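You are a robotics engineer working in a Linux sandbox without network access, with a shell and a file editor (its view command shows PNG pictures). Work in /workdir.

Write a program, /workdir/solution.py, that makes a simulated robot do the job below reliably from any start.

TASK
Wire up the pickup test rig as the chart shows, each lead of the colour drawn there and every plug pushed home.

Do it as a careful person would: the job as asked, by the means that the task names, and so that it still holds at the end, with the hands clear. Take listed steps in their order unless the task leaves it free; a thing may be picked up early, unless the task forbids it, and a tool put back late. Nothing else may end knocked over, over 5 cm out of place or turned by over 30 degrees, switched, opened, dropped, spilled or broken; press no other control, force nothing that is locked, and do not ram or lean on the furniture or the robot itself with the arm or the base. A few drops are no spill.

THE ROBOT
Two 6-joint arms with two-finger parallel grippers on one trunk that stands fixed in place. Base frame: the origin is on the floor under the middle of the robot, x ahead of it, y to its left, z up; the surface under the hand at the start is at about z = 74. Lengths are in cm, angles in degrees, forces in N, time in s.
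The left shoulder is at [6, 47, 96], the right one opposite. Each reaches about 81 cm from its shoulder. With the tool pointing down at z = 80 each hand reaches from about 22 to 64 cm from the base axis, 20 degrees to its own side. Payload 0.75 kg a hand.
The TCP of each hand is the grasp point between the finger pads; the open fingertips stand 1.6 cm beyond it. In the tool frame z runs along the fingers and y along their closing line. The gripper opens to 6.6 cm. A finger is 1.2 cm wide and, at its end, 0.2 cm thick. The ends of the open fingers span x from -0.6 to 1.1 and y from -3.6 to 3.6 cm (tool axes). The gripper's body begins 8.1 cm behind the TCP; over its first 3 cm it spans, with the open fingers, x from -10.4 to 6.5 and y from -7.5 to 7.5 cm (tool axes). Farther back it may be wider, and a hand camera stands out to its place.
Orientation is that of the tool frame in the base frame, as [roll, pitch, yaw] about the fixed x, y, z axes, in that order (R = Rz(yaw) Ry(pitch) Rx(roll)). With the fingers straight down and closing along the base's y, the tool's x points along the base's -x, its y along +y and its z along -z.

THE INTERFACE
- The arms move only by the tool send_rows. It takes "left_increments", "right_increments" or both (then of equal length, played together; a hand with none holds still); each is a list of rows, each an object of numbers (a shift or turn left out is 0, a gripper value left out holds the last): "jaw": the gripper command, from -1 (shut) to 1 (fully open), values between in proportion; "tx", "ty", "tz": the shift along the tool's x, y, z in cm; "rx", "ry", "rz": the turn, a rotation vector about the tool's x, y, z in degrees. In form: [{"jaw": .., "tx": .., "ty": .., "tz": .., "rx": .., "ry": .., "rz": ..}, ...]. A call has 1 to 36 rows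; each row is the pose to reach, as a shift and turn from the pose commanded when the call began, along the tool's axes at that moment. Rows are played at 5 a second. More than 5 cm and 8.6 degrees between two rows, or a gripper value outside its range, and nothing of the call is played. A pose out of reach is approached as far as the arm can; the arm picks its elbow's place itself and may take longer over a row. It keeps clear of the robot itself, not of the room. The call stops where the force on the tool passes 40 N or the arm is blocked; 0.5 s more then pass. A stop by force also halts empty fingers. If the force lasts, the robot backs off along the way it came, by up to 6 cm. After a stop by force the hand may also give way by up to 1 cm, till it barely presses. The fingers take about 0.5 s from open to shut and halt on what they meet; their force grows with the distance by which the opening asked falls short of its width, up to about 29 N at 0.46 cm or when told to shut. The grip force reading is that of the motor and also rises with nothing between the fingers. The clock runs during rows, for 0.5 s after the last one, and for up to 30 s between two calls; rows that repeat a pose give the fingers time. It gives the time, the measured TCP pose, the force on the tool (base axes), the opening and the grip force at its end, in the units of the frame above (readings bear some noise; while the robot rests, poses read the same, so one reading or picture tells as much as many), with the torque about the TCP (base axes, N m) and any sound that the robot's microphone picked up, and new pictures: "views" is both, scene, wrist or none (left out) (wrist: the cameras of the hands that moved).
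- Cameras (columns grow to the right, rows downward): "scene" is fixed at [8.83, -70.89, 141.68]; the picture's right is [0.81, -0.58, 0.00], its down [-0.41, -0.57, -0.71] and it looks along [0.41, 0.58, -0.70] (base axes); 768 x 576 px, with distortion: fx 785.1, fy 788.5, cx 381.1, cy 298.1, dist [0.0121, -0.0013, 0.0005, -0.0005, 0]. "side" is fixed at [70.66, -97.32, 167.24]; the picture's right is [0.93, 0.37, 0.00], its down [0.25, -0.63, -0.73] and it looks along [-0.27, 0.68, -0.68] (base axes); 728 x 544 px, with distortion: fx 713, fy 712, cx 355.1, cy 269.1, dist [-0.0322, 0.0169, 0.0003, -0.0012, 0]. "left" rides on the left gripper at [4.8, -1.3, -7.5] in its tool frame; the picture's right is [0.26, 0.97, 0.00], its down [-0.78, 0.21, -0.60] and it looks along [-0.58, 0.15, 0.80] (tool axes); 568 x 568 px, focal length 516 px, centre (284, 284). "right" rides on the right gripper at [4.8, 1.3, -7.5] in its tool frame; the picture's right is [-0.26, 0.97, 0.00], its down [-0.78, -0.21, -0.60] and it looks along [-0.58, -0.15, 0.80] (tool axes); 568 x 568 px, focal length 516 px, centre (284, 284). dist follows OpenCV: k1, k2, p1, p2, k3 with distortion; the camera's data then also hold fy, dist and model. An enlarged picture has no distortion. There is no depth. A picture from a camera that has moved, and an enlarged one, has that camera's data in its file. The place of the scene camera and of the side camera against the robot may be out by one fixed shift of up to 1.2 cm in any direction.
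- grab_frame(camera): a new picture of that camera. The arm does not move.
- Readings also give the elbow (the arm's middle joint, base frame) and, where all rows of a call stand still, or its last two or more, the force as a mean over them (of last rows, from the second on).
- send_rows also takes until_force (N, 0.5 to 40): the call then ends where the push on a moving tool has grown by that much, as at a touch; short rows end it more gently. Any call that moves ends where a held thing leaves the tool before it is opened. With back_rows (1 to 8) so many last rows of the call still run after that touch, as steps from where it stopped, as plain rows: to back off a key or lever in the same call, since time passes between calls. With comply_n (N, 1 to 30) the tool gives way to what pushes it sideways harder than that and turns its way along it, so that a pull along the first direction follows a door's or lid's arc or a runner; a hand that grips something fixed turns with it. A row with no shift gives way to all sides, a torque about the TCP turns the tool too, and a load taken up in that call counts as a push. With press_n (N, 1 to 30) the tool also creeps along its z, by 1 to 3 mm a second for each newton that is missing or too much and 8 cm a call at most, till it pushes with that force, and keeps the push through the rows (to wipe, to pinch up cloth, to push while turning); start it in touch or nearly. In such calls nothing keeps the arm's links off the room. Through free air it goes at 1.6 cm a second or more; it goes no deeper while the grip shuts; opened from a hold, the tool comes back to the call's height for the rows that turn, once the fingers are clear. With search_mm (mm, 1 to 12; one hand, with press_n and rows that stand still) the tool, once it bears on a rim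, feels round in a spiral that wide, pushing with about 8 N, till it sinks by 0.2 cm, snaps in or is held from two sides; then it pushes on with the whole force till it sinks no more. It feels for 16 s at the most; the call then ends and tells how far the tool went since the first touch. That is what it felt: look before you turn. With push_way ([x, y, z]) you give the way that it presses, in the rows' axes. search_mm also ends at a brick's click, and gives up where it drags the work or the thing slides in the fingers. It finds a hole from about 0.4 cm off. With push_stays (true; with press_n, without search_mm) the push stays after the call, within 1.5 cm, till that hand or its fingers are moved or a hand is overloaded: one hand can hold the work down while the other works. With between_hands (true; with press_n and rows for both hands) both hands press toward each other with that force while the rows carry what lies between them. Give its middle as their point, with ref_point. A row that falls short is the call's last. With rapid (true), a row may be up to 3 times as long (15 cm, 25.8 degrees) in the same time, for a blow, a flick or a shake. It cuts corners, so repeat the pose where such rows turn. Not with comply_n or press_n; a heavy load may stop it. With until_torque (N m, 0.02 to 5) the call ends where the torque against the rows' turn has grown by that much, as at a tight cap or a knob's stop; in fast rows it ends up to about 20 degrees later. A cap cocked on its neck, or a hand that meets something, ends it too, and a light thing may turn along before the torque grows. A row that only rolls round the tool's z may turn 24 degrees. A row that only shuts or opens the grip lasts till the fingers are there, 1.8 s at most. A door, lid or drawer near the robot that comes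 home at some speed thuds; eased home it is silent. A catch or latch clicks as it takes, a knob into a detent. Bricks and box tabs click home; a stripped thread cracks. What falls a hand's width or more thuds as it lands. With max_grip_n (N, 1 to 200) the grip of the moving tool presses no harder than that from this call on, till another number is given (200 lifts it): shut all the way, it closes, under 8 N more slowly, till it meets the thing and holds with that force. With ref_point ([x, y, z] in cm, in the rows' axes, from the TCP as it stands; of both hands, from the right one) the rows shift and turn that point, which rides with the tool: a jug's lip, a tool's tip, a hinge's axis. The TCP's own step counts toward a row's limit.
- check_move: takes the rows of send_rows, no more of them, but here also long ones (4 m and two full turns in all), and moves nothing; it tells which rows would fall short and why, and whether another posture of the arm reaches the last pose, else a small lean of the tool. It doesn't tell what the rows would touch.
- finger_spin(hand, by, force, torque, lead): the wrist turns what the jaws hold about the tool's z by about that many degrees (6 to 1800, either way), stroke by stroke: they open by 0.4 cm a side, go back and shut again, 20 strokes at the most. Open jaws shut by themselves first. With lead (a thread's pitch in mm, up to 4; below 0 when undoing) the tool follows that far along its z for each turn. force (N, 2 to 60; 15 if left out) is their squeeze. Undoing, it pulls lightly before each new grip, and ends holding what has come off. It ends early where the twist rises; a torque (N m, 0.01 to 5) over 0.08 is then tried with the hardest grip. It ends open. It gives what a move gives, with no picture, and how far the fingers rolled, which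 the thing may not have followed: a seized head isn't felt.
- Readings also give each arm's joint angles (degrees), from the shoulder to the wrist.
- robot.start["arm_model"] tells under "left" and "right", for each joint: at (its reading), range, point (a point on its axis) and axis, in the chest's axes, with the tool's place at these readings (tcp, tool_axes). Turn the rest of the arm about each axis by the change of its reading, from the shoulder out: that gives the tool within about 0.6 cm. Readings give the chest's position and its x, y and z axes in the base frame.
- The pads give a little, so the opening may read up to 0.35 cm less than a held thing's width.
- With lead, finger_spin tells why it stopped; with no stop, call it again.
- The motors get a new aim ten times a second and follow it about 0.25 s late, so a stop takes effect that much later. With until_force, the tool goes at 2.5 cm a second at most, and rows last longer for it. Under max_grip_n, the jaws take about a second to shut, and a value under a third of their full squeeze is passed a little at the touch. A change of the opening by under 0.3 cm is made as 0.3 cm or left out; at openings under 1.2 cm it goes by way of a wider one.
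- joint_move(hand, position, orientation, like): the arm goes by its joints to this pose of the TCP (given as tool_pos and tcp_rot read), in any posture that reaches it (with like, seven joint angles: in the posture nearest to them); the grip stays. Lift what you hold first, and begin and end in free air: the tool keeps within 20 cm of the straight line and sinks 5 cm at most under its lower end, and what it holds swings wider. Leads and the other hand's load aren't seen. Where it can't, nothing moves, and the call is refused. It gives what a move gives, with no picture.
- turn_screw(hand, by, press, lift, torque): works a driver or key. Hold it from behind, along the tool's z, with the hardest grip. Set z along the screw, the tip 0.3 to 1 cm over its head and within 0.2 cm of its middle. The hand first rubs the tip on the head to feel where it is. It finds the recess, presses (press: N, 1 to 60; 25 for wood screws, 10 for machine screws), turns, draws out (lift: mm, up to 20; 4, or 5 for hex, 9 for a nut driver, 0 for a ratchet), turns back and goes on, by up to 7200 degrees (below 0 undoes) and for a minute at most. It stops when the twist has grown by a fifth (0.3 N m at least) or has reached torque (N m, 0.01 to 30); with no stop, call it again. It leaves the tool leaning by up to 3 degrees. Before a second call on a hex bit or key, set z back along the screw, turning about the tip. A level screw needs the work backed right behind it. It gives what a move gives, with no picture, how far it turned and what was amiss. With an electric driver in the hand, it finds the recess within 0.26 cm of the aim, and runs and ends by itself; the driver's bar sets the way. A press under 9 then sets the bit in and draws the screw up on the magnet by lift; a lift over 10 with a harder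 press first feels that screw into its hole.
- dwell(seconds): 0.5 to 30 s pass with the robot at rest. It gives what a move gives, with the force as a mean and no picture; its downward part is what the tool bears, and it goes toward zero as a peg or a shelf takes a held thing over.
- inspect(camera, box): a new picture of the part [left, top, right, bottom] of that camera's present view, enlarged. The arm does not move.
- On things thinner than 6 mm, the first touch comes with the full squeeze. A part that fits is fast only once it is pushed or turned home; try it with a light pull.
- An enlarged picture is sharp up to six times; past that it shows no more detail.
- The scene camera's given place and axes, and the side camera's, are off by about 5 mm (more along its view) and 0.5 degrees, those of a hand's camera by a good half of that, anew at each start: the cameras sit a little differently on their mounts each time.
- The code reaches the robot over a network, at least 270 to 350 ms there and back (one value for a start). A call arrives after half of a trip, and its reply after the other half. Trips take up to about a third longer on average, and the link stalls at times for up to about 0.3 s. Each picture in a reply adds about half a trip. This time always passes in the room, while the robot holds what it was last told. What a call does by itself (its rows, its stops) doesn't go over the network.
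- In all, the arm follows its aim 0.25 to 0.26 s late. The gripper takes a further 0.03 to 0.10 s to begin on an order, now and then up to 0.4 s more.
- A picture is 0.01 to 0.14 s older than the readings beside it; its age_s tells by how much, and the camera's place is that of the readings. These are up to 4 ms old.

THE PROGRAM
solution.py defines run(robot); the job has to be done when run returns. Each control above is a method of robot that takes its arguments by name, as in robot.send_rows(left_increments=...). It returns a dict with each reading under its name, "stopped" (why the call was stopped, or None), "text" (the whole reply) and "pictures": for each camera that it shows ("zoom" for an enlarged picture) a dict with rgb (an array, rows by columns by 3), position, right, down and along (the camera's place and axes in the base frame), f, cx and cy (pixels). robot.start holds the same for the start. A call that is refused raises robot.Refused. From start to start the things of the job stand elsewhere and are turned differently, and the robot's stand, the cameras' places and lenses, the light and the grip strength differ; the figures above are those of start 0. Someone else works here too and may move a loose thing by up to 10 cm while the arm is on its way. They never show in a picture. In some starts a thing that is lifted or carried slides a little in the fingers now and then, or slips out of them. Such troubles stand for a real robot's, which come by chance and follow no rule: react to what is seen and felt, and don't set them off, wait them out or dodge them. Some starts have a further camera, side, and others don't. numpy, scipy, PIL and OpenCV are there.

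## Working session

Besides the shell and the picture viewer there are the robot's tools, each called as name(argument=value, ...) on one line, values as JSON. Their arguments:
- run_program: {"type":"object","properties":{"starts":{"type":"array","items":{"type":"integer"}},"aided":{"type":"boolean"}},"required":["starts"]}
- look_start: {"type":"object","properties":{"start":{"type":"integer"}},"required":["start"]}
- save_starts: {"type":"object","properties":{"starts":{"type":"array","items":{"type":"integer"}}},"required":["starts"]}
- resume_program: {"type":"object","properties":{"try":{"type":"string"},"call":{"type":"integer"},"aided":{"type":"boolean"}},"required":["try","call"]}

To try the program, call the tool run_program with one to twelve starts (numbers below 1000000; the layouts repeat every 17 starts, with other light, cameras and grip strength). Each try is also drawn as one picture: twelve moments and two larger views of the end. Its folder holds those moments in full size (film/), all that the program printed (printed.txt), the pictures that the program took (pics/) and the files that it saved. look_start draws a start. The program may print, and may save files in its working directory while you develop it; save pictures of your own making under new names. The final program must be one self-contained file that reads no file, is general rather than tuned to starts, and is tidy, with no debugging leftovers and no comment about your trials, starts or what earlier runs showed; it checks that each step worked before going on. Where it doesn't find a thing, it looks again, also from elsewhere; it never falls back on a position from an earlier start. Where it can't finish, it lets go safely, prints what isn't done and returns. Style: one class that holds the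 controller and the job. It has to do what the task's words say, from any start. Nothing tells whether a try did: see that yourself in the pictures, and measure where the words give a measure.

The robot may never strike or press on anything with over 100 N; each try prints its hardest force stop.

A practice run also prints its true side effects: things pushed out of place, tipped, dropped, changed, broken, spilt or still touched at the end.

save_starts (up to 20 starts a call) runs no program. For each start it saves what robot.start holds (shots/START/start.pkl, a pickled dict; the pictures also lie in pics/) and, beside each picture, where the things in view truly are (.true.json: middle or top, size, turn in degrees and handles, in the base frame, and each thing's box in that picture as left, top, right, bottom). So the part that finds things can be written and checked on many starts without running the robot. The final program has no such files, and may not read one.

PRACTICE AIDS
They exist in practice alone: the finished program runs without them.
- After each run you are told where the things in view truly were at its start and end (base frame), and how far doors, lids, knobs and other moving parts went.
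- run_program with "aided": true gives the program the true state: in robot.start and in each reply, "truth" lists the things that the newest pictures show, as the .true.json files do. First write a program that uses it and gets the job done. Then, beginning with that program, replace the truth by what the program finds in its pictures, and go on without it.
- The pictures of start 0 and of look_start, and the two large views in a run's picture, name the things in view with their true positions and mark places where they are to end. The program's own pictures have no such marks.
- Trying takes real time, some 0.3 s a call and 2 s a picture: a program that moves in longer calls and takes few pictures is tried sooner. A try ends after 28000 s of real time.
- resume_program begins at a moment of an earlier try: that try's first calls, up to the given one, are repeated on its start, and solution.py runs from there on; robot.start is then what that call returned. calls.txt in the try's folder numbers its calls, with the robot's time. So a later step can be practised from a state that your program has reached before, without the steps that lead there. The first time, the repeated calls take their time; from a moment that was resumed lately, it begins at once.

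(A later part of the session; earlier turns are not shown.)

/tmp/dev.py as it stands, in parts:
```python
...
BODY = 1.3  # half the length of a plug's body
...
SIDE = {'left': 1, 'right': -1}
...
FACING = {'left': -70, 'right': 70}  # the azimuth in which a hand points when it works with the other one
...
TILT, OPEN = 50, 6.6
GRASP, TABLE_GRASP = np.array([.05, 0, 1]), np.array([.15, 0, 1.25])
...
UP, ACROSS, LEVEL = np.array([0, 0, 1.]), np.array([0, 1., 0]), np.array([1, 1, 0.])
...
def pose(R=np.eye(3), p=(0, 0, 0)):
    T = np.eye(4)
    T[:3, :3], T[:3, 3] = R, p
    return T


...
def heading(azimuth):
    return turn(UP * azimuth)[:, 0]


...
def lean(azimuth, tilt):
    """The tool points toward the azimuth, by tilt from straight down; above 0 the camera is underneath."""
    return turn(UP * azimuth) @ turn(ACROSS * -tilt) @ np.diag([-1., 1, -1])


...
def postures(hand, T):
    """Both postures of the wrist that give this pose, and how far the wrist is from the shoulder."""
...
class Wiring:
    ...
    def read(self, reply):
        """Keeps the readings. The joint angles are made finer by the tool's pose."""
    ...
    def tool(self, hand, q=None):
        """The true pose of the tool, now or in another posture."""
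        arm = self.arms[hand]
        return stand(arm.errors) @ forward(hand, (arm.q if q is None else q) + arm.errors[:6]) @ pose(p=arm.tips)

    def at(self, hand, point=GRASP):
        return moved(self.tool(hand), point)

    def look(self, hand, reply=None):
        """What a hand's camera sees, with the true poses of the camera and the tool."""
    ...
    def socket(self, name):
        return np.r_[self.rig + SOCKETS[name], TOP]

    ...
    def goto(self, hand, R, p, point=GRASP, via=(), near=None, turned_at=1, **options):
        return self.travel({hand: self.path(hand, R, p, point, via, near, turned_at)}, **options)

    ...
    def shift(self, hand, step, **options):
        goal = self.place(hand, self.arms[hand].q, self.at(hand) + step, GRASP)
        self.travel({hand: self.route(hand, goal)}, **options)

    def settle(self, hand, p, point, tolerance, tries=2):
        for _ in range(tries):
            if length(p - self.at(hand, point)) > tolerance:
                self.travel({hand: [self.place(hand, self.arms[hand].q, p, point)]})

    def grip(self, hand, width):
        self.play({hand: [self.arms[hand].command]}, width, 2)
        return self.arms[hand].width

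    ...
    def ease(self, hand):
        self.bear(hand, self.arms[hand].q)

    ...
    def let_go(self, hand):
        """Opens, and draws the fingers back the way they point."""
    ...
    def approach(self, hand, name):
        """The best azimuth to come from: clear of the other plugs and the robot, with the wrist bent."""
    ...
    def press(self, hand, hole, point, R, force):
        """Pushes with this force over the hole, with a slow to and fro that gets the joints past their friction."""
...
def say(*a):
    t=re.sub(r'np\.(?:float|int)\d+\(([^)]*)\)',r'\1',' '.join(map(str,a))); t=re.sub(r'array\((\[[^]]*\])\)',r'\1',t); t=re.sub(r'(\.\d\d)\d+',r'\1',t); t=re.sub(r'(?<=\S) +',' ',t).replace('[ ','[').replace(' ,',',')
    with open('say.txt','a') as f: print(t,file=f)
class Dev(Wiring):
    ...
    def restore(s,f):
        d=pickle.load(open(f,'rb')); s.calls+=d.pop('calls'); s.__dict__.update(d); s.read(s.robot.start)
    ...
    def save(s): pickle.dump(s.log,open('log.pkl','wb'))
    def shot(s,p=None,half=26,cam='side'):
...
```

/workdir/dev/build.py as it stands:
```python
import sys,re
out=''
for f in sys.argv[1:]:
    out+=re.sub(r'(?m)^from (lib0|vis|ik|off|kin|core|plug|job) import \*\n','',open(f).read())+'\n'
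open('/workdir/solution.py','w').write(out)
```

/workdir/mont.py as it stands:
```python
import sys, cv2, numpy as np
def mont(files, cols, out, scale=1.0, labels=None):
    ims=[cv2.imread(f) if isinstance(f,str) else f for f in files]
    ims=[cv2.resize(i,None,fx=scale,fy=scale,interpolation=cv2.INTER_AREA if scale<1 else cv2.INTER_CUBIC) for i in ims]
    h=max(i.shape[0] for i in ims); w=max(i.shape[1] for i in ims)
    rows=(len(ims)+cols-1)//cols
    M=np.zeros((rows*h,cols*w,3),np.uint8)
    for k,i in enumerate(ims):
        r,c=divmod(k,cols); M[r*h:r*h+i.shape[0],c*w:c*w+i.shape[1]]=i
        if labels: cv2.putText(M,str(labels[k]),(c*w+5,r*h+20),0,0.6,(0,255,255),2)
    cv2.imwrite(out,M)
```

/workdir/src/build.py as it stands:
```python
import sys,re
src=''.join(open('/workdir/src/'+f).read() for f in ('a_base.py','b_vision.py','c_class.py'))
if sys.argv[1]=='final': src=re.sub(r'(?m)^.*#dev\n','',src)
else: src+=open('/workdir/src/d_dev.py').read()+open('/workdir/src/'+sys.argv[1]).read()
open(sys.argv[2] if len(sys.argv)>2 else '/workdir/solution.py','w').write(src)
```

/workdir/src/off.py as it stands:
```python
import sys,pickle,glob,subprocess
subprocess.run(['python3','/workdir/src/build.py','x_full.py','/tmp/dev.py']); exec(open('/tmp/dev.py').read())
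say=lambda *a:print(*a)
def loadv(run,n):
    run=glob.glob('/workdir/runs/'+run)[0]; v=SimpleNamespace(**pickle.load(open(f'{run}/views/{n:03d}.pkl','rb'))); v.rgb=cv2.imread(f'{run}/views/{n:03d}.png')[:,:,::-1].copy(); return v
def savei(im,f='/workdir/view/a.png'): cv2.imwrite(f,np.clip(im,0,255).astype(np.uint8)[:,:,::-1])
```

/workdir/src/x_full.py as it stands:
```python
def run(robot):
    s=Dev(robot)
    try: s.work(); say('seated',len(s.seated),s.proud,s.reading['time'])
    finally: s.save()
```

```bash
cd /workdir && cut -c1-260 runs/029_start19/say.txt | head -90; cat ins.py | head -40; cat sh.py
```

```text
rig scene [52.62 0.25] 14
  learn left 1 9
  learn left 2 12
  learn left 3 7
  learn left 4 9
  learn left 5 8
  learn left 6 5
tips left [-0.07 0.05 -0.15] errors [0.05 -0.16 -0.79 -1.21 -3.31 3.76 -0.07 -0.28 -0.21 -0.34 0.21 -0.39 0.06 0.4 -0.25 -0.39 1.58 -0.67]
  learn right 9 8
  learn right 10 12
  learn right 11 7
  learn right 12 9
  learn right 13 9
  learn right 14 6
tips right [0.05 0.02 0.07] errors [-0.38 -0.25 0.28 2.58 -0. -0.21 0.2 -0.04 -0.03 0.02 0.17 0. 0.09 -0. -0.28 2.4 -0.28 0.09]
rig [53.01 -1.33]
== namespace(colour='yellow', sockets=('middle pickup', 'selector middle'), side='left', carried=False, worker='right') t 83.7
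 step yellow ['middle pickup', 'selector middle'] holds False False cord None call 23 t 83.7
  found ['left'] [17, 18, 19] [([54.32, 24.56, 74.6 ], [-0.12, -0.99, 0. ], 0.62), ([58.81, 23.06, 74.6 ], [-0.03, -1., 0. ], 0.6)]
  option -7.4 [54.32 24.56 74.6 ] pick_plug left
  pick view 20 [([0.02, 0.11, 0. ], 0.61)]
  pick view 21 [([0.02, 0., 0. ], 0.62)]
  closed 1.1 opening 3.4 at [0.2 0.25 -0.12]
 step yellow ['middle pickup', 'selector middle'] holds False True cord None call 35 t 116.3
  hanging [22, 23] [([3.25, 0.2, -0.61], [-0.04, -0.06, -1. ], 0.74)]
  hanging [24, 25] [([-0.09, -0.07, 0. ], [-0.03, -0.05, -1. ], 0.74)]
 step yellow ['middle pickup', 'selector middle'] holds True False cord None call 47 t 157.0
  hanging [26, 27] []
  hanging [28, 29] [([-1.18, 1.86, 2.05], [-0.38, -0.6, -0.7 ], 0.73)]
  cord [1.08 0.68 5.86] 0.70 [-0.02 0.57 -0.82]
 step yellow ['middle pickup', 'selector middle'] holds True False cord left call 57 t 186.0
  approach middle pickup 63.40 41.57
  in hand 34 [0.07 0.03 1.02] was [0.11 -0. 1.06] tilt 49.06 50.0 0.67
  dry 35 [0.36 -0.08 0.97] hole [0. 0. 0.] 0.08 q [32.45 59.92 47.8 40.8 35.48 -59.47] bias [0.07 0.09 0.28 -0.69 -0.01 0.58]
  ref 36 stroke err [-0.05 0.07 0.02] hole [0.05 0.02 0.02]
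  try [0. 0.] got [-0.06 0. -0.26]
   press 6.0 tilt 49.20 [-0.19 0.01 -0.7 ] F [-2.27 -0.29 5.6 ] 1.08
   press 12.0 tilt 49.20 [-0.24 -0.03 -0.81] F [-2.1 -1.35 15. ] 1.08
   press 15.0 tilt 49.20 [-0.24 -0.03 -0.89] F [-6.24 2.13 18.3 ] 1.08
   press 17.0 tilt 51.70 [-0.19 -0.03 -0.94] F [-0.49 0.64 19.1 ] 1.08
   press 18.0 tilt 49.20 [-0.29 -0.04 -1.04] F [-0.99 -1.28 20.4 ] 1.08
   TEXT ['heard: snap']
   press 18.0 tilt 46.70 [-0.49 -0.04 -1.73] F [-4.48 1.31 19. ] 1.1
   press 12.0 tilt 49.20 [-0.36 -0.04 -1.75] F [-17.36 5.44 21.2 ] 1.08
 step yellow ['selector middle'] holds False False cord left call 79 t 238.5
  hanging [38, 39] []
  hanging [40, 41] []
  hanging [42, 43] [([2.51, 0.77, 1.64], [0.68, -0.37, -0.63], 0.65)]
FAIL the right hand holds no plug call 92 [0.13, 0.0]
  shot 1
 step yellow ['selector middle'] holds False False cord left call 99 t 291.6
  hanging [46, 47] []
  hanging [48, 49] [([2.24, 0.74, 1.8 ], [0.65, -0.39, -0.65], 0.64)]
FAIL the right hand holds no plug call 110 [0.13, 0.0]
  shot 2
 step yellow ['selector middle'] holds False False cord left call 116 t 333.0
  hanging [52, 53] []
  hanging [54, 55] [([2.28, 0.83, 1.92], [0.68, -0.35, -0.64], 0.65)]
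FAIL the right hand holds no plug call 127 [0.11, 0.0]
  shot 3
 step yellow ['selector middle'] holds False False cord left call 133 t 374.5
  hanging [58, 59] []
  hanging [60, 61] [([2.22, 0.78, 1.76], [0.71, -0.29, -0.64], 0.66)]
FAIL the right hand holds no plug call 144 [0.11, 0.0]
  shot 4
 step yellow ['selector middle'] holds False False cord left call 150 t 417.2
  hanging [64, 65] []
  hanging [66, 67] [([2.13, 0.99, 1.13], [0.69, -0.35, -0.64], 0.65)]
FAIL the right hand holds no plug call 161 [0.13, 0.0]
  shot 5
 step yellow ['selector middle'] holds False False cord left call 167 t 459.4
  hanging [70, 71] []
  hanging [72, 73] [([1.92, 0.3, 2.13], [0.66, -0.37, -0.65], 0.63)]
FAIL the right hand holds no plug call 178 [0.13, 0.0]
  shot 6
 step yellow ['selector middle'] holds False False cord left call 184 t 501.5
  hanging [76, 77] []
  hanging [78, 79] [([2.17, 0.83, 1.64], [0.68, -0.32, -0.65], 0.65)]
FAIL the right hand holds no plug call 195 [0.13, 0.0]
  shot 7
 step yellow ['selector middle'] holds False False cord left call 201 t 543.5
  hanging [82, 83] []
  hanging [84, 85] [([1.99, 0.6, 1.84], [0.63, -0.41, -0.66], 0.66)]
FAIL the right hand holds no plug call 212 [0.11, 0.0]
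  shot 8
   TEXT ['heard: thud']
== namespace(colour='blue', sockets=('selector neck', 'neck pickup'), side='left', carried=False, worker='left') t 596.3
 step blue ['selector neck', 'neck pickup'] holds False False cord None call 222 t 596.3
  found ['left'] [87, 88, 89] [([69.61, 22.86, 74.6 ], [0.11, -0.99, 0. ], 0.61), ([73.58, 23.27, 74.6 ], [0.12, -0.99, 0. ], 0.61)]
  option -6.7 [69.61 22.86 74.6 ] pick_plug left
import sys,glob,re
for d in sorted(glob.glob('runs/'+sys.argv[1]+('_start*' if '_' not in sys.argv[1] else ''))):
    cur=None
    for l in open(d+'/say.txt'):
        x=[float(v) for v in re.findall(r'-?\d+\.?\d*',l)]
        if l.startswith('  approach'):
            if cur: print(cur)
            cur=f"{d.split('start')[1]:>3} {''.join(w[:3] for w in l.split()[1:3] if w[0].isalpha()):>6} az{x[0]:4.0f}"
        elif cur is None: continue
        elif l.startswith('  in hand'): cur+=f" v{x[0]:.0f} t{x[7]:.0f}"
        elif l.startswith('  dry'): cur+=f" q3={x[10]:.0f} dz{x[3]:.1f} c{x[7]:.1f}"
        elif l.startswith('  ref'): cur+=f" H({x[4]:.1f},{x[6]:.1f})"
        elif l.startswith('  try'): cur+=f" T{-x[4]:.2f}"
        elif l.startswith('   press'): cur+=f" {x[0]:.0f}:{abs(x[4]):.2f}({x[2]:.1f})".replace('0.','.')
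        elif 'sleeve' in l: cur+=f' SL{x[1]}'
        elif 'snap' in l: cur+=' *'
        elif 'SHALLOW' in l or 'NO ENTRY' in l or 'FAIL' in l or 'NO SNAP' in l or 'stopped' in l: cur+=' '+l.strip()[:24]
    print(cur)
import sys,glob
from mont import mont
run=sys.argv[1]; run=glob.glob('runs/'+run+'*')[0] if not '/' in run else run
kind=sys.argv[2]; cols=int(sys.argv[3]); sc=float(sys.argv[4])
fs=sorted(glob.glob(f'{run}/{kind}/*.png'))
if len(sys.argv)>5:
    ns=[]
    for a in sys.argv[5].split(','):
        ns+=list(range(int(a.split('-')[0]),int(a.split('-')[-1])+1))
    fs=[f'{run}/{kind}/{n:03d}.png' for n in ns]
mont(fs,cols,'view/a.png',sc,[f[-7:-4] for f in fs])
```

```bash
cd /workdir && python3 sh.py runs/029_start19 views 4 0.7 22,23,26,27,28,29,30,31,38,39,42,43
```

```text
(no output)
```

View /workdir/view/a.png

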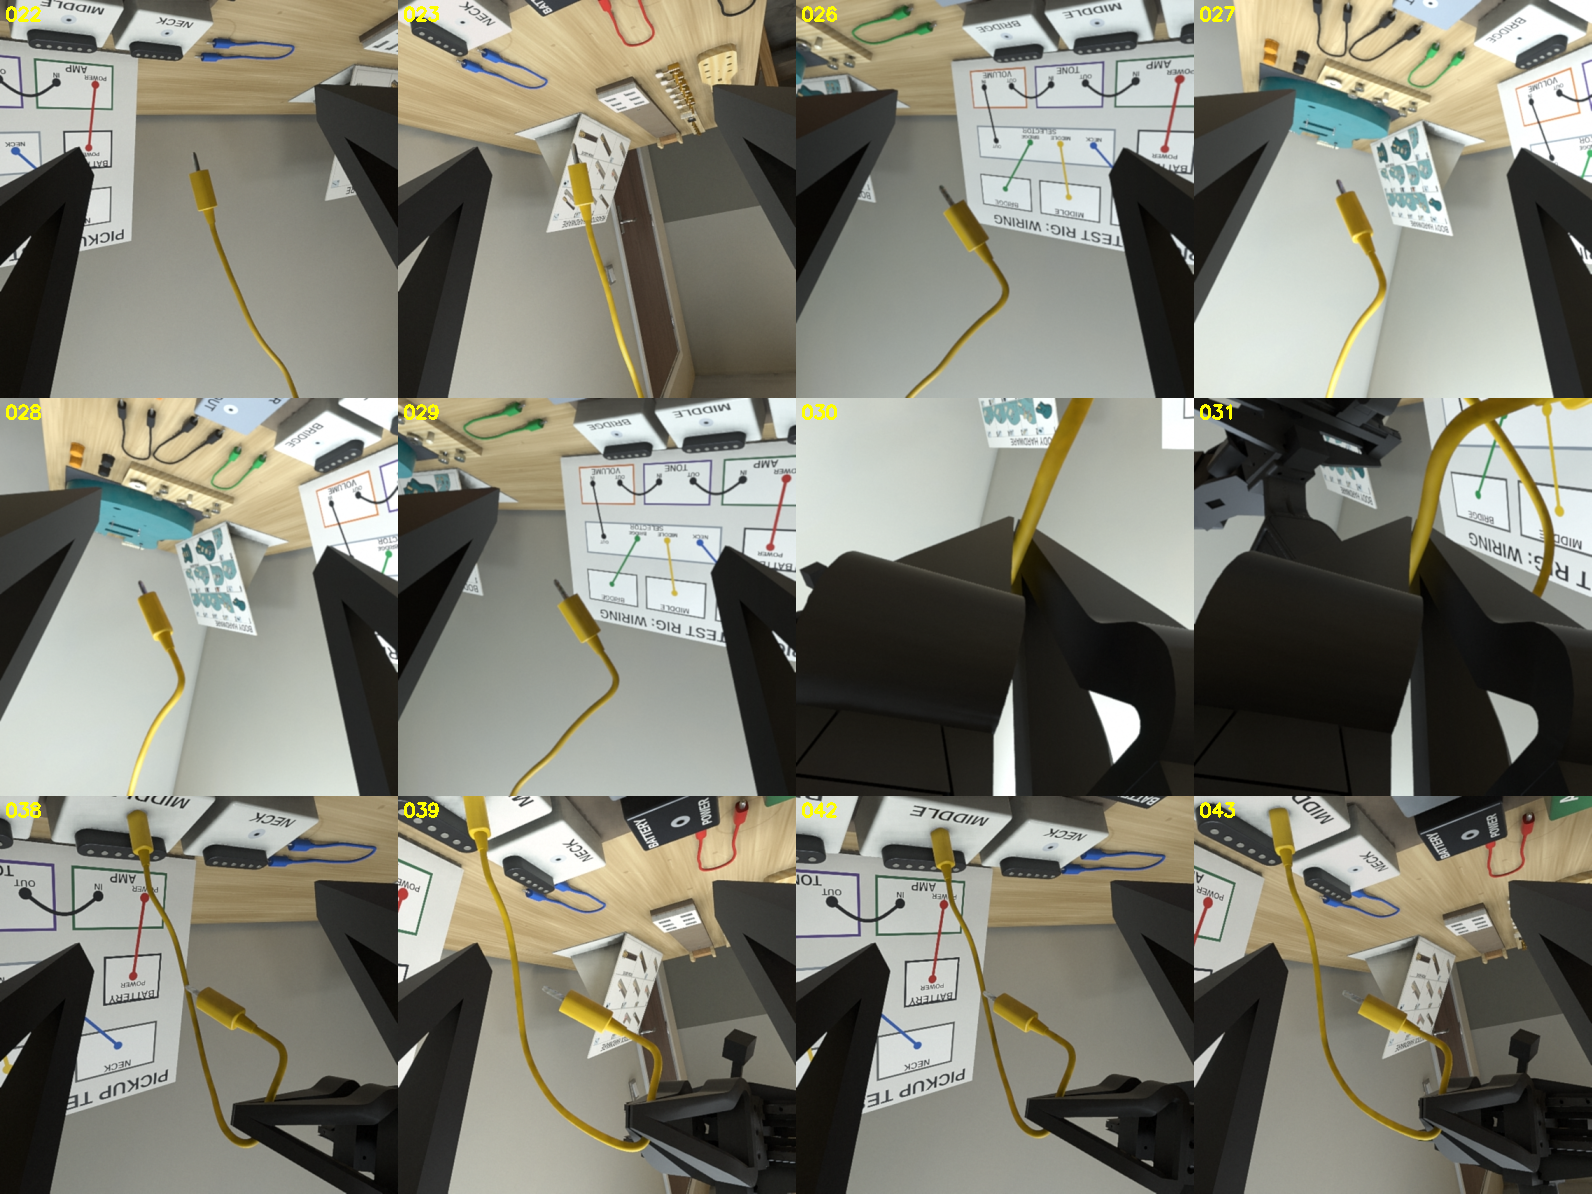

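```bash
cd /workdir/src && ls ../runs/029_start27/states | head -40 | tr '\n' ' '; grep -n "step\|approach" ../runs/029_start27/say.txt | head -12 | cut -c1-160; sed -n 90,100p ../runs/029_start27/calls.txt | cut -c1-150
cat > x_unplug.py <<'E'
def run(robot):
    s=Dev(robot); s.restore('/workdir/runs/029_start27/states/0095.pkl')
    try:
        hand='left'
        for name in ('selector middle','middle pickup'):
            hole=s.socket(name); az=s.approach(hand,name); R=lean(az,TILT); aim=hole+UP*(BODY-.1)
            s.goto(hand,R,aim+UP*5-heading(az)*5,via=[aim+UP*14-heading(az)*10],width=3)
            s.look(hand)
            s.goto(hand,R,aim,pace=1.5); s.settle(hand,aim,GRASP,.1)
            s.look(hand); say('w',s.grip(hand,0)); s.look(hand)
            hole=s.at(hand); R=s.tool(hand)[:3,:3]
            for f in (4,7,10,13,16,18,20,22):
                s.press(hand,hole,GRASP,R,UP*f)
                if s.at(hand)[2]-hole[2]>1.2: break
            s.look(hand); s.ease(hand); say('w',s.arms[hand].width); s.shot()
            if name=='selector middle':
                s.shift(hand,UP*2-heading(az)*3); s.let_go(hand)
    finally: s.save()
E
python3 build.py x_unplug.py
```

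```text
0024.pkl 0035.pkl 0043.pkl 0062.pkl 0074.pkl 0095.pkl 0109.pkl 0121.pkl 0129.pkl 0149.pkl 0159.pkl 0179.pkl 0191.pkl 0199.pkl 0218.pkl 0228.pkl 0247.pkl 0258.pkl 0266.pkl 0286.pkl 0296.pkl 0315.pkl 0327.pkl 0335.pkl 0355.pkl 0365.pkl 0384.pkl 0395.pkl 0403.pkl 0423.pkl 0433.pkl 0454.pkl 0466.pkl 0474.pkl 0494.pkl 0505.pkl 19: step yellow ['middle pickup', 'selector middle'] holds False False cord None call 24 t 81.6
25: step yellow ['middle pickup', 'selector middle'] holds True False cord None call 35 t 110.9
28: step yellow ['middle pickup', 'selector middle'] holds True False cord right call 43 t 135.1
29:  approach middle pickup -70.11 41.24
39: step yellow ['selector middle'] holds False False cord right call 62 t 177.7
41: step yellow ['selector middle'] holds True False cord None call 74 t 200.8
42:  approach selector middle -82.57 40.62
55: step blue ['selector neck', 'neck pickup'] holds False False cord None call 95 t 244.1
62: step blue ['selector neck', 'neck pickup'] holds False False cord None call 109 t 287.5
68: step blue ['selector neck', 'neck pickup'] holds True False cord None call 121 t 319.5
71: step blue ['selector neck', 'neck pickup'] holds True False cord right call 129 t 343.5
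72:  approach selector neck -79.27 40.78
90 237.3 s send_rows
91 238.9 s send_rows
92 241.1 s send_rows
93 244.1 s send_rows
94 244.4 s grab_frame
95 244.8 s inspect
96 249.2 s send_rows
97 251.8 s send_rows
98 254.2 s send_rows
99 262.9 s send_rows
100 266.2 s send_rows
```

resume_program(try="029_start27", call=95, aided=true)

```text
start 27: the program ran to its end; ended at 317 s after 41 calls; force stops 0; side effects: tr middle lead b is still touched; picture: runs/031_start27/film.png
truly, at the start (base frame, cm): blue lead middle [64.9, 39.2, 74.3]; blue plug middle [63.0, 29.9, 74.6], turned -10.0 degrees; blue plug middle [61.8, 30.8, 74.6], turned 158.0 degrees; yellow lead middle [54.3, 35.3, 74.3]; yellow plug middle [52.4, 26.1, 74.6], turned 30.0 degrees; yellow plug middle [48.8, 27.4, 74.6], turned 20.0 degrees; red lead middle [44.0, 37.1, 74.3]; red plug middle [44.4, 27.8, 74.6], turned 130.0 degrees; red plug middle [40.4, 28.5, 74.6], turned 126.0 degrees; black lead middle [33.8, 38.3, 74.3]; black plug middle [33.8, 28.7, 74.6], turned 126.0 degrees; black plug middle [29.9, 29.6, 74.6], turned 107.0 degrees; green lead middle [57.4, -32.0, 74.3]; green plug middle [60.1, -22.8, 74.6], turned 44.0 degrees; green plug middle [56.1, -22.5, 74.6], turned 131.0 degrees; black lead middle [47.7, -30.7, 74.3]
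truly, at the end (base frame, cm): blue lead middle [64.9, 39.2, 74.3]; blue plug middle [63.0, 29.9, 74.6], turned -10.0 degrees; blue plug middle [61.8, 30.8, 74.6], turned 158.0 degrees; yellow lead middle [58.2, -4.8, 83.6]; yellow plug middle [52.1, -0.7, 76.4], turned 180.0 degrees; yellow plug middle [58.3, 3.1, 84.2], turned 111.0 degrees; red lead middle [44.0, 37.1, 74.3]; red plug middle [44.4, 27.8, 74.6], turned 130.0 degrees; red plug middle [40.4, 28.5, 74.6], turned 126.0 degrees; black lead middle [33.8, 38.3, 74.3]; black plug middle [33.8, 28.7, 74.6], turned 126.0 degrees; black plug middle [29.9, 29.6, 74.6], turned 107.0 degrees; green lead middle [57.4, -32.0, 74.3]; green plug middle [60.1, -22.8, 74.6], turned 44.0 degrees; green plug middle [56.1, -22.5, 74.6], turned 131.0 degrees; black lead middle [47.7, -30.7, 74.3]
```

```bash
cd /workdir && cut -c1-200 runs/031_start27/say.txt; python3 sh.py runs/031_start27 views 4 0.7
```

```text
  approach selector middle -82.57 40.62
w 1.12
   press -4.0 tilt 50.14 [0. 0. 0.03] F [5.4 -5.1 -7.6] 1.09
   press -7.0 tilt 50.14 [-0.06 0.02 0.03] F [3.3 -5.9 -11.4] 1.09
   press -10.0 tilt 50.14 [-0.02 0. 0.14] F [2. -1.9 -11.4] 1.09
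   press -13.0 tilt 50.14 [-0. 0. 0.22] F [1.9 -2.5 -12.9] 1.09
   press -16.0 tilt 50.14 [0.01 0.02 0.36] F [2.5 0.3 -12.8] 1.09
   press -18.0 tilt 50.14 [0.05 -0.05 0.65] F [1.6 1.1 -10.8] 1.09
   press -20.0 tilt 50.14 [0.07 -0.06 0.79] F [3. 1. -12.3] 1.09
   TEXT ['heard: pop']
   press -22.0 tilt 50.14 [0.09 -0.12 1.09] F [5.1 -0.3 -13.1] 1.09
w 1.09
  shot 1
  approach middle pickup -70.11 41.24
w 1.09
   press -4.0 tilt 49.99 [-0.01 0.02 0.03] F [4.9 -4. -9.3] 1.09
   press -7.0 tilt 49.99 [0.01 0.01 0.04] F [7.1 -5.5 -11. ] 1.09
   press -10.0 tilt 49.99 [0.01 -0.01 0.13] F [4.4 -2.7 -12.2] 1.09
   press -13.0 tilt 49.99 [0.04 0.02 0.22] F [0.1 -0.1 -11.3] 1.09
   press -16.0 tilt 49.99 [0.07 -0.1 0.38] F [2.9 -1.1 -13.9] 1.09
   press -18.0 tilt 49.99 [0.13 -0.07 0.55] F [-3.2 1.4 -11.1] 1.09
   press -20.0 tilt 49.99 [0.18 -0.24 0.8 ] F [2.9 -1.6 -13.2] 1.09
   TEXT ['heard: pop']
   press -22.0 tilt 49.99 [1.6 -0.53 4.99] F [6.7 -3.5 -5.5] 1.09
w 1.09
  shot 2
```

View /workdir/view/a.png

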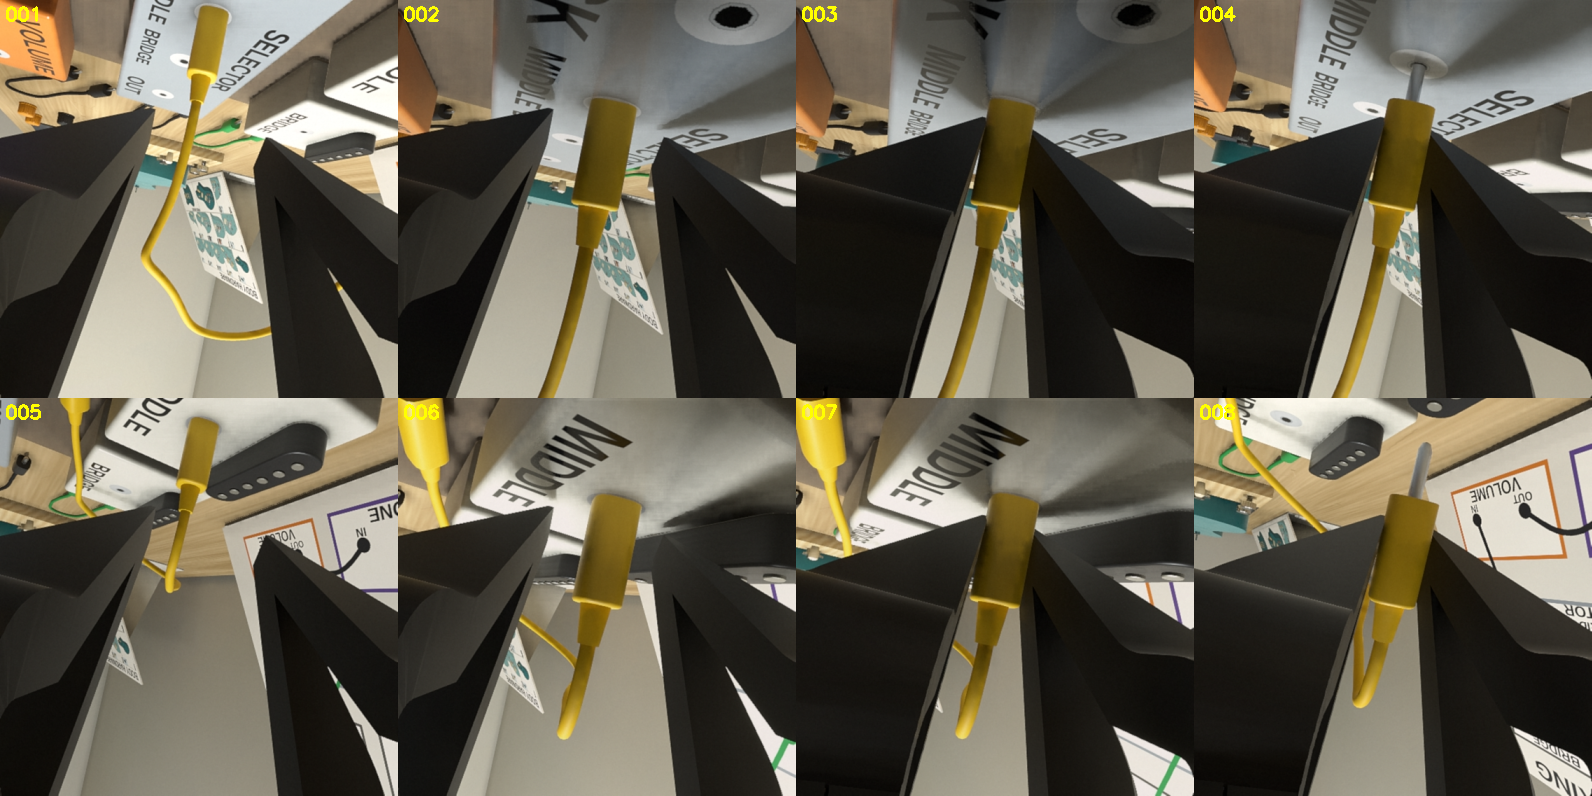

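```bash
cd /workdir && grep -h -B1 "  cord " runs/029_start27/say.txt runs/029_start19/say.txt | grep -v "^--" | cut -c1-150; grep -h -A1 "holds False False cord [lr]" runs/029_start27/say.txt | grep hanging | cut -c1-150
cat > src/t4.py <<'E'
exec(open('/workdir/src/off.py').read())
for hand in SIDE:
  for p in ((34,0,103),(44,0,103),(34,-10*SIDE[hand],98),(54,-8*SIDE[hand],98),(24,10*SIDE[hand],98),(24,-10*SIDE[hand],98)):
    for t in (50,70,90,100):
        R=lean(FACING[hand],t); qs,st=postures(hand,pose(R,np.array(p)))
        print(hand,p,t,round(st,1),[q.round(0) for q in qs])
  break
E
python3 src/t4.py
```

```text
  hanging [22, 23] [([2.79, -0.21, 0. ], [-0.06, -0.08, -0.99], 0.77)]
  cord [0.18 1. 7.41] 0.78 [-0.05 -0.17 -0.98]
  hanging [49, 50] [([2.77, 1.74, 1.34], [-0.1, 0.05, -0.99], 0.74)]
  cord [1. -0.64 7.39] 0.81 [-0.09 0.17 -0.98]
  hanging [71, 72] [([3.21, -3.99, 1.61], [-0.09, -0.03, -1. ], 0.77)]
  cord [0.83 0.64 7.4 ] 0.83 [-0.19 -0.23 -0.95]
  hanging [93, 94] [([2.51, 1.92, 1.12], [-0.09, -0.01, -1. ], 0.72), ([1.14, 0.77, 1.35], [-0.45, -0.32, -0.83], 0.5)]
  cord [1.06 0.03 7.4 ] 0.84 [-0.09 0.11 -0.99]
  hanging [115, 116] [([3.41, -3.65, 1.66], [-0.09, -0.03, -1. ], 0.75)]
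  cord [0.9 0.57 7.4 ] 0.85 [-0.26 -0.15 -0.95]
  hanging [137, 138] [([3.11, -3.93, 1.69], [-0.08, 0.01, -1. ], 0.77)]
  cord [1. 0. 7.4] 0.84 [-0.22 0.02 -0.98]
  hanging [159, 160] [([3.36, 3.22, 2.2 ], [-0.09, 0.06, -0.99], 0.75)]
  cord [0.7 -0.9 7.4] 0.82 [-0.2 0.15 -0.97]
  hanging [28, 29] [([-1.18, 1.86, 2.05], [-0.38, -0.6, -0.7 ], 0.73)]
  cord [1.08 0.68 5.86] 0.70 [-0.02 0.57 -0.82]
  hanging [92, 93] [([3.24, 0.28, -0.49], [-0.04, -0.09, -0.99], 0.75)]
  cord [-0.16 1.14 7.38] 0.78 [-0.07 -0.3 -0.95]
  hanging [115, 116] [([2.17, 0.67, 0.24], [-0.08, 0.12, -0.99], 0.76)]
  cord [0.36 -1.39 7.34] 0.78 [-0.03 0.19 -0.98]
  hanging [137, 138] [([3.15, 2.73, 0.83], [-0.08, 0.03, -1. ], 0.73)]
  cord [0.86 -0.43 7.41] 0.83 [-0.15 0.14 -0.98]
  hanging [159, 160] [([2.88, -3.3, 1.94], [-0.09, -0.03, -1. ], 0.76)]
  cord [0.96 0.53 7.4 ] 0.84 [-0.2 -0.11 -0.97]
  hanging [181, 182] [([2.85, -2.61, 2.1 ], [-0.07, -0.04, -1. ], 0.55)]
  cord [0.92 0.51 7.39] 0.83 [-0.37 -0.03 -0.93]
  hanging [203, 204] [([3.28, 3.34, 2.04], [-0.09, 0.06, -0.99], 0.74)]
  cord [0.76 -0.87 7.39] 0.82 [-0.21 0.08 -0.97]
  hanging [242, 243] [([-0.06, 0.99, 0. ], [0.05, -0.07, -1. ], 0.75), ([1.17, 0.33, -0.34], [-0.03, -0.06, -1. ], 0.58), ([2.2, -0.33, -0.7 ], [-0.08
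  cord [-1.32 2.1 4.03] 0.64 [0.53 -0.85 0.1 ]
  hanging [257, 258] [([2.22, 3.63, 3.87], [0.48, 0.74, -0.48], 0.62)]
  cord [-2.21 -3.21 3.25] 0.79 [-0.07 -0.01 -1. ]
  hanging [278, 279] [([-0.03, 4.84, 1.48], [0.04, 0.87, -0.49], 0.66)]
  cord [-0.28 -3.78 3.54] 0.77 [0.03 0.2 -0.98]
  hanging [32, 33] [([-0.78, -2.25, 0.05], [-0.09, -0.2, -0.98], 0.72)]
  hanging [59, 60] [([-0.02, 0.21, -0.15], [-0.06, 0.08, -0.99], 0.77)]
  hanging [81, 82] [([-0.2, 0.72, -0.08], [-0.09, -0.04, -1. ], 0.75)]
  hanging [103, 104] [([-0.06, -0.06, -0.08], [-0.06, 0.04, -1. ], 0.79)]
  hanging [125, 126] [([-0.39, 0.73, 0.06], [-0.06, -0.02, -1. ], 0.76), ([1.3, 2.21, -0.3 ], [0.08, 0.1, -0.99], 0.51)]
  hanging [147, 148] [([-0.36, 0.81, 0.14], [-0.07, 0.04, -1. ], 0.8)]
  hanging [169, 170] [([-0.15, -0.12, -0.11], [-0.03, 0.05, -1. ], 0.8), ([0.65, -0.72, -0.24], [-0.06, 0.1, -0.99], 0.52)]
left (34, 0, 103) 50 44.5 [array([ 55.,  10.,  97.,  26.,  27., -33.]), array([  55.,   10.,   97., -154.,  -27.,  147.])]
left (34, 0, 103) 70 39.0 [array([  54.,    9.,  111.,  120.,   18., -127.]), array([ 54.,   9., 111., -60., -18.,  53.])]
left (34, 0, 103) 90 36.0 [array([  53.,   15.,  118.,  156.,   46., -163.]), array([ 53.,  15., 118., -24., -46.,  17.])]
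left (34, 0, 103) 100 35.7 [array([  53.,   20.,  119.,  161.,   61., -167.]), array([ 53.,  20., 119., -19., -61.,  13.])]
left (44, 0, 103) 50 50.3 [array([ 45.,  22.,  79.,  33.,  37., -44.]), array([  45.,   22.,   79., -147.,  -37.,  136.])]
left (44, 0, 103) 70 45.3 [array([  43.,   20.,   94.,   94.,   25., -105.]), array([ 43.,  20.,  94., -86., -25.,  75.])]
left (44, 0, 103) 90 42.6 [array([  42.,   25.,  102.,  138.,   45., -148.]), array([ 42.,  25., 102., -42., -45.,  32.])]
left (44, 0, 103) 100 42.5 [array([  42.,   29.,  102.,  147.,   57., -156.]), array([ 42.,  29., 102., -33., -57.,  24.])]
left (34, -10, 98) 50 50.5 [array([ 62.,  29.,  78.,  15.,  24., -19.]), array([  62.,   29.,   78., -165.,  -24.,  161.])]
left (34, -10, 98) 70 45.7 [array([  61.,   27.,   93.,  141.,   13., -144.]), array([ 61.,  27.,  93., -39., -13.,  36.])]
left (34, -10, 98) 90 43.7 [array([  61.,   33.,   99.,  167.,   42., -170.]), array([ 61.,  33.,  99., -13., -42.,  10.])]
left (34, -10, 98) 100 44.0 [array([  61.,   38.,   98.,  169.,   56., -173.]), array([ 61.,  38.,  98., -11., -56.,   7.])]
left (54, -8, 98) 50 60.8 [array([ 44.,  65.,  11.,  23.,  59., -30.]), array([  44.,   65.,   11., -157.,  -59.,  150.])]
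left (54, -8, 98) 70 56.6 [array([ 42.,  49.,  53.,  70.,  28., -78.]), array([  42.,   49.,   53., -110.,  -28.,  102.])]
left (54, -8, 98) 90 54.9 [array([  41.,   52.,   61.,  126.,   36., -132.]), array([ 41.,  52.,  61., -54., -36.,  48.])]
left (54, -8, 98) 100 55.1 [array([  42.,   56.,   60.,  139.,   46., -143.]), array([ 42.,  56.,  60., -41., -46.,  37.])]
left (24, 10, 98) 50 29.9 [array([ 61., -10., 132.,  40.,  11., -45.]), array([  61.,  -10.,  132., -140.,  -11.,  135.])]
left (24, 10, 98) 70 24.2 [array([  59.,   -8.,  144.,  158.,   28., -164.]), array([ 59.,  -8., 144., -22., -28.,  16.])]
left (24, 10, 98) 90 21.5 [array([  59.,    6.,  150.,  167.,   66., -175.]), array([ 59.,   6., 150., -13., -66.,   5.])]
left (24, 10, 98) 100 21.7 [array([  59.,   15.,  149.,  169.,   85., -177.]), array([ 59.,  15., 149., -11., -85.,   3.])]
left (24, -10, 98) 50 46.9 [array([73., 22., 90., -8., 19., 10.]), array([  73.,   22.,   90.,  172.,  -19., -170.])]
left (24, -10, 98) 70 42.0 [array([  74.,   21.,  104., -167.,   15.,  168.]), array([ 74.,  21., 104.,  13., -15., -12.])]
left (24, -10, 98) 90 39.9 [array([  74.,   28.,  109., -175.,   47.,  176.]), array([ 74.,  28., 109.,   5., -47.,  -4.])]
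left (24, -10, 98) 100 40.2 [array([  74.,   33.,  108., -176.,   61.,  177.]), array([ 74.,  33., 108.,   4., -61.,  -3.])]
```

```bash
cd /workdir && grep -n "FAIL\|shot\|==\|pop\|step\|check\|option" runs/029_start19/say.txt | tail -52 | cut -c1-170; ls runs/029_start19/shots | wc -l
```

```text
272:  shot 13
273:== namespace(colour='red', sockets=('battery', 'amp power'), side='left', carried=False, worker='left') t 1487.1
274: step red ['battery', 'amp power'] holds False False cord None call 581 t 1487.1
276:  option -9.4 [51.62 21.59 74.6 ] pick_plug left
280: step red ['battery', 'amp power'] holds True False cord None call 592 t 1519.2
283: step red ['battery', 'amp power'] holds True False cord right call 600 t 1543.7
293: step red ['amp power'] holds False False cord right call 618 t 1585.3
295: step red ['amp power'] holds True False cord None call 629 t 1610.2
307:  shot 14
308:check {'middle pickup': 0, 'selector neck': 0, 'neck pickup': 0, 'selector bridge': 0, 'bridge pickup': 0, 'tone out': 0, 'amp in': 0, 'tone in': 0, 'volume out': 0, 
309:== namespace(colour='yellow', sockets=('middle pickup', 'selector middle'), side='left', carried=False, worker='right') t 1710.0
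310: step yellow ['selector middle'] holds False False cord None call 669 t 1710.0
312:  option 4.7 [56.24 3.92 79.71] pick_cord left
313: step yellow ['selector middle'] holds False False cord left call 694 t 1799.0
314:   TEXT ['heard: pop']
317:FAIL stopped in row 5 (left hand): the force on the tool passed its limit at 40 N (the readings are from after the stop); the commanded pose is now the measured one c
318:  shot 15
319: step yellow ['selector middle'] holds True False cord None call 710 t 1835.7
322:FAIL the plug has turned in the fingers call 714 [2.96, 1.04]
323:  shot 16
324: step yellow ['selector middle'] holds True False cord None call 716 t 1847.5
327:FAIL the left hand holds no cord call 726 [0.27, 3.0]
328:  shot 17
329: step yellow ['selector middle'] holds False False cord None call 735 t 1894.5
331:  option 1.1 [50.66 3.35 81.86] pick_cord right
332: step yellow ['selector middle'] holds False False cord right call 760 t 1977.6
337:FAIL the left hand holds no cord call 774 [0.23, 3.04]
338:  shot 18
339: step yellow ['selector middle'] holds False False cord None call 783 t 2042.8
341:  option 0.0 [51.24 -1.17 78.88] pick_cord left
342:FAIL the left hand holds no cord call 809 [0.27, 3.0]
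343:  shot 19
344: step yellow ['selector middle'] holds False False cord None call 814 t 2147.3
346:  option 4.2 [51.14 -2.48 79.51] pick_cord right
347: step yellow ['selector middle'] holds False False cord right call 839 t 2232.3
351: step yellow ['selector middle'] holds False False cord left call 851 t 2266.2
355: step yellow ['selector middle'] holds True False cord None call 867 t 2313.6
381:FAIL stopped in row 6 (right hand): the force on the tool passed its limit at 40 N (the readings are from after the stop); the commanded pose is now the measured one 
382:  shot 20
384:  shot 21
385:== namespace(colour='blue', sockets=('selector neck', 'neck pickup'), side='left', carried=False, worker='left') t 2421.2
386:  shot 22
387:== namespace(colour='green', sockets=('selector bridge', 'bridge pickup'), side='right', carried=False, worker='right') t 2421.2
388:  shot 23
389:== namespace(colour='black', sockets=('tone out', 'amp in'), side='left', carried=False, worker='left') t 2421.2
390:  shot 24
391:== namespace(colour='black', sockets=('tone in', 'volume out'), side='right', carried=False, worker='right') t 2421.2
392:  shot 25
393:== namespace(colour='black', sockets=('selector out', 'volume in'), side='right', carried=False, worker='right') t 2421.2
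394:  shot 26
395:== namespace(colour='red', sockets=('battery', 'amp power'), side='left', carried=False, worker='left') t 2421.2
396:  shot 27
27
```

```bash
cd /workdir && python3 sh.py runs/029_start19 shots 3 0.8 14,15,17,18,20,21
```

```text
(no output)
```

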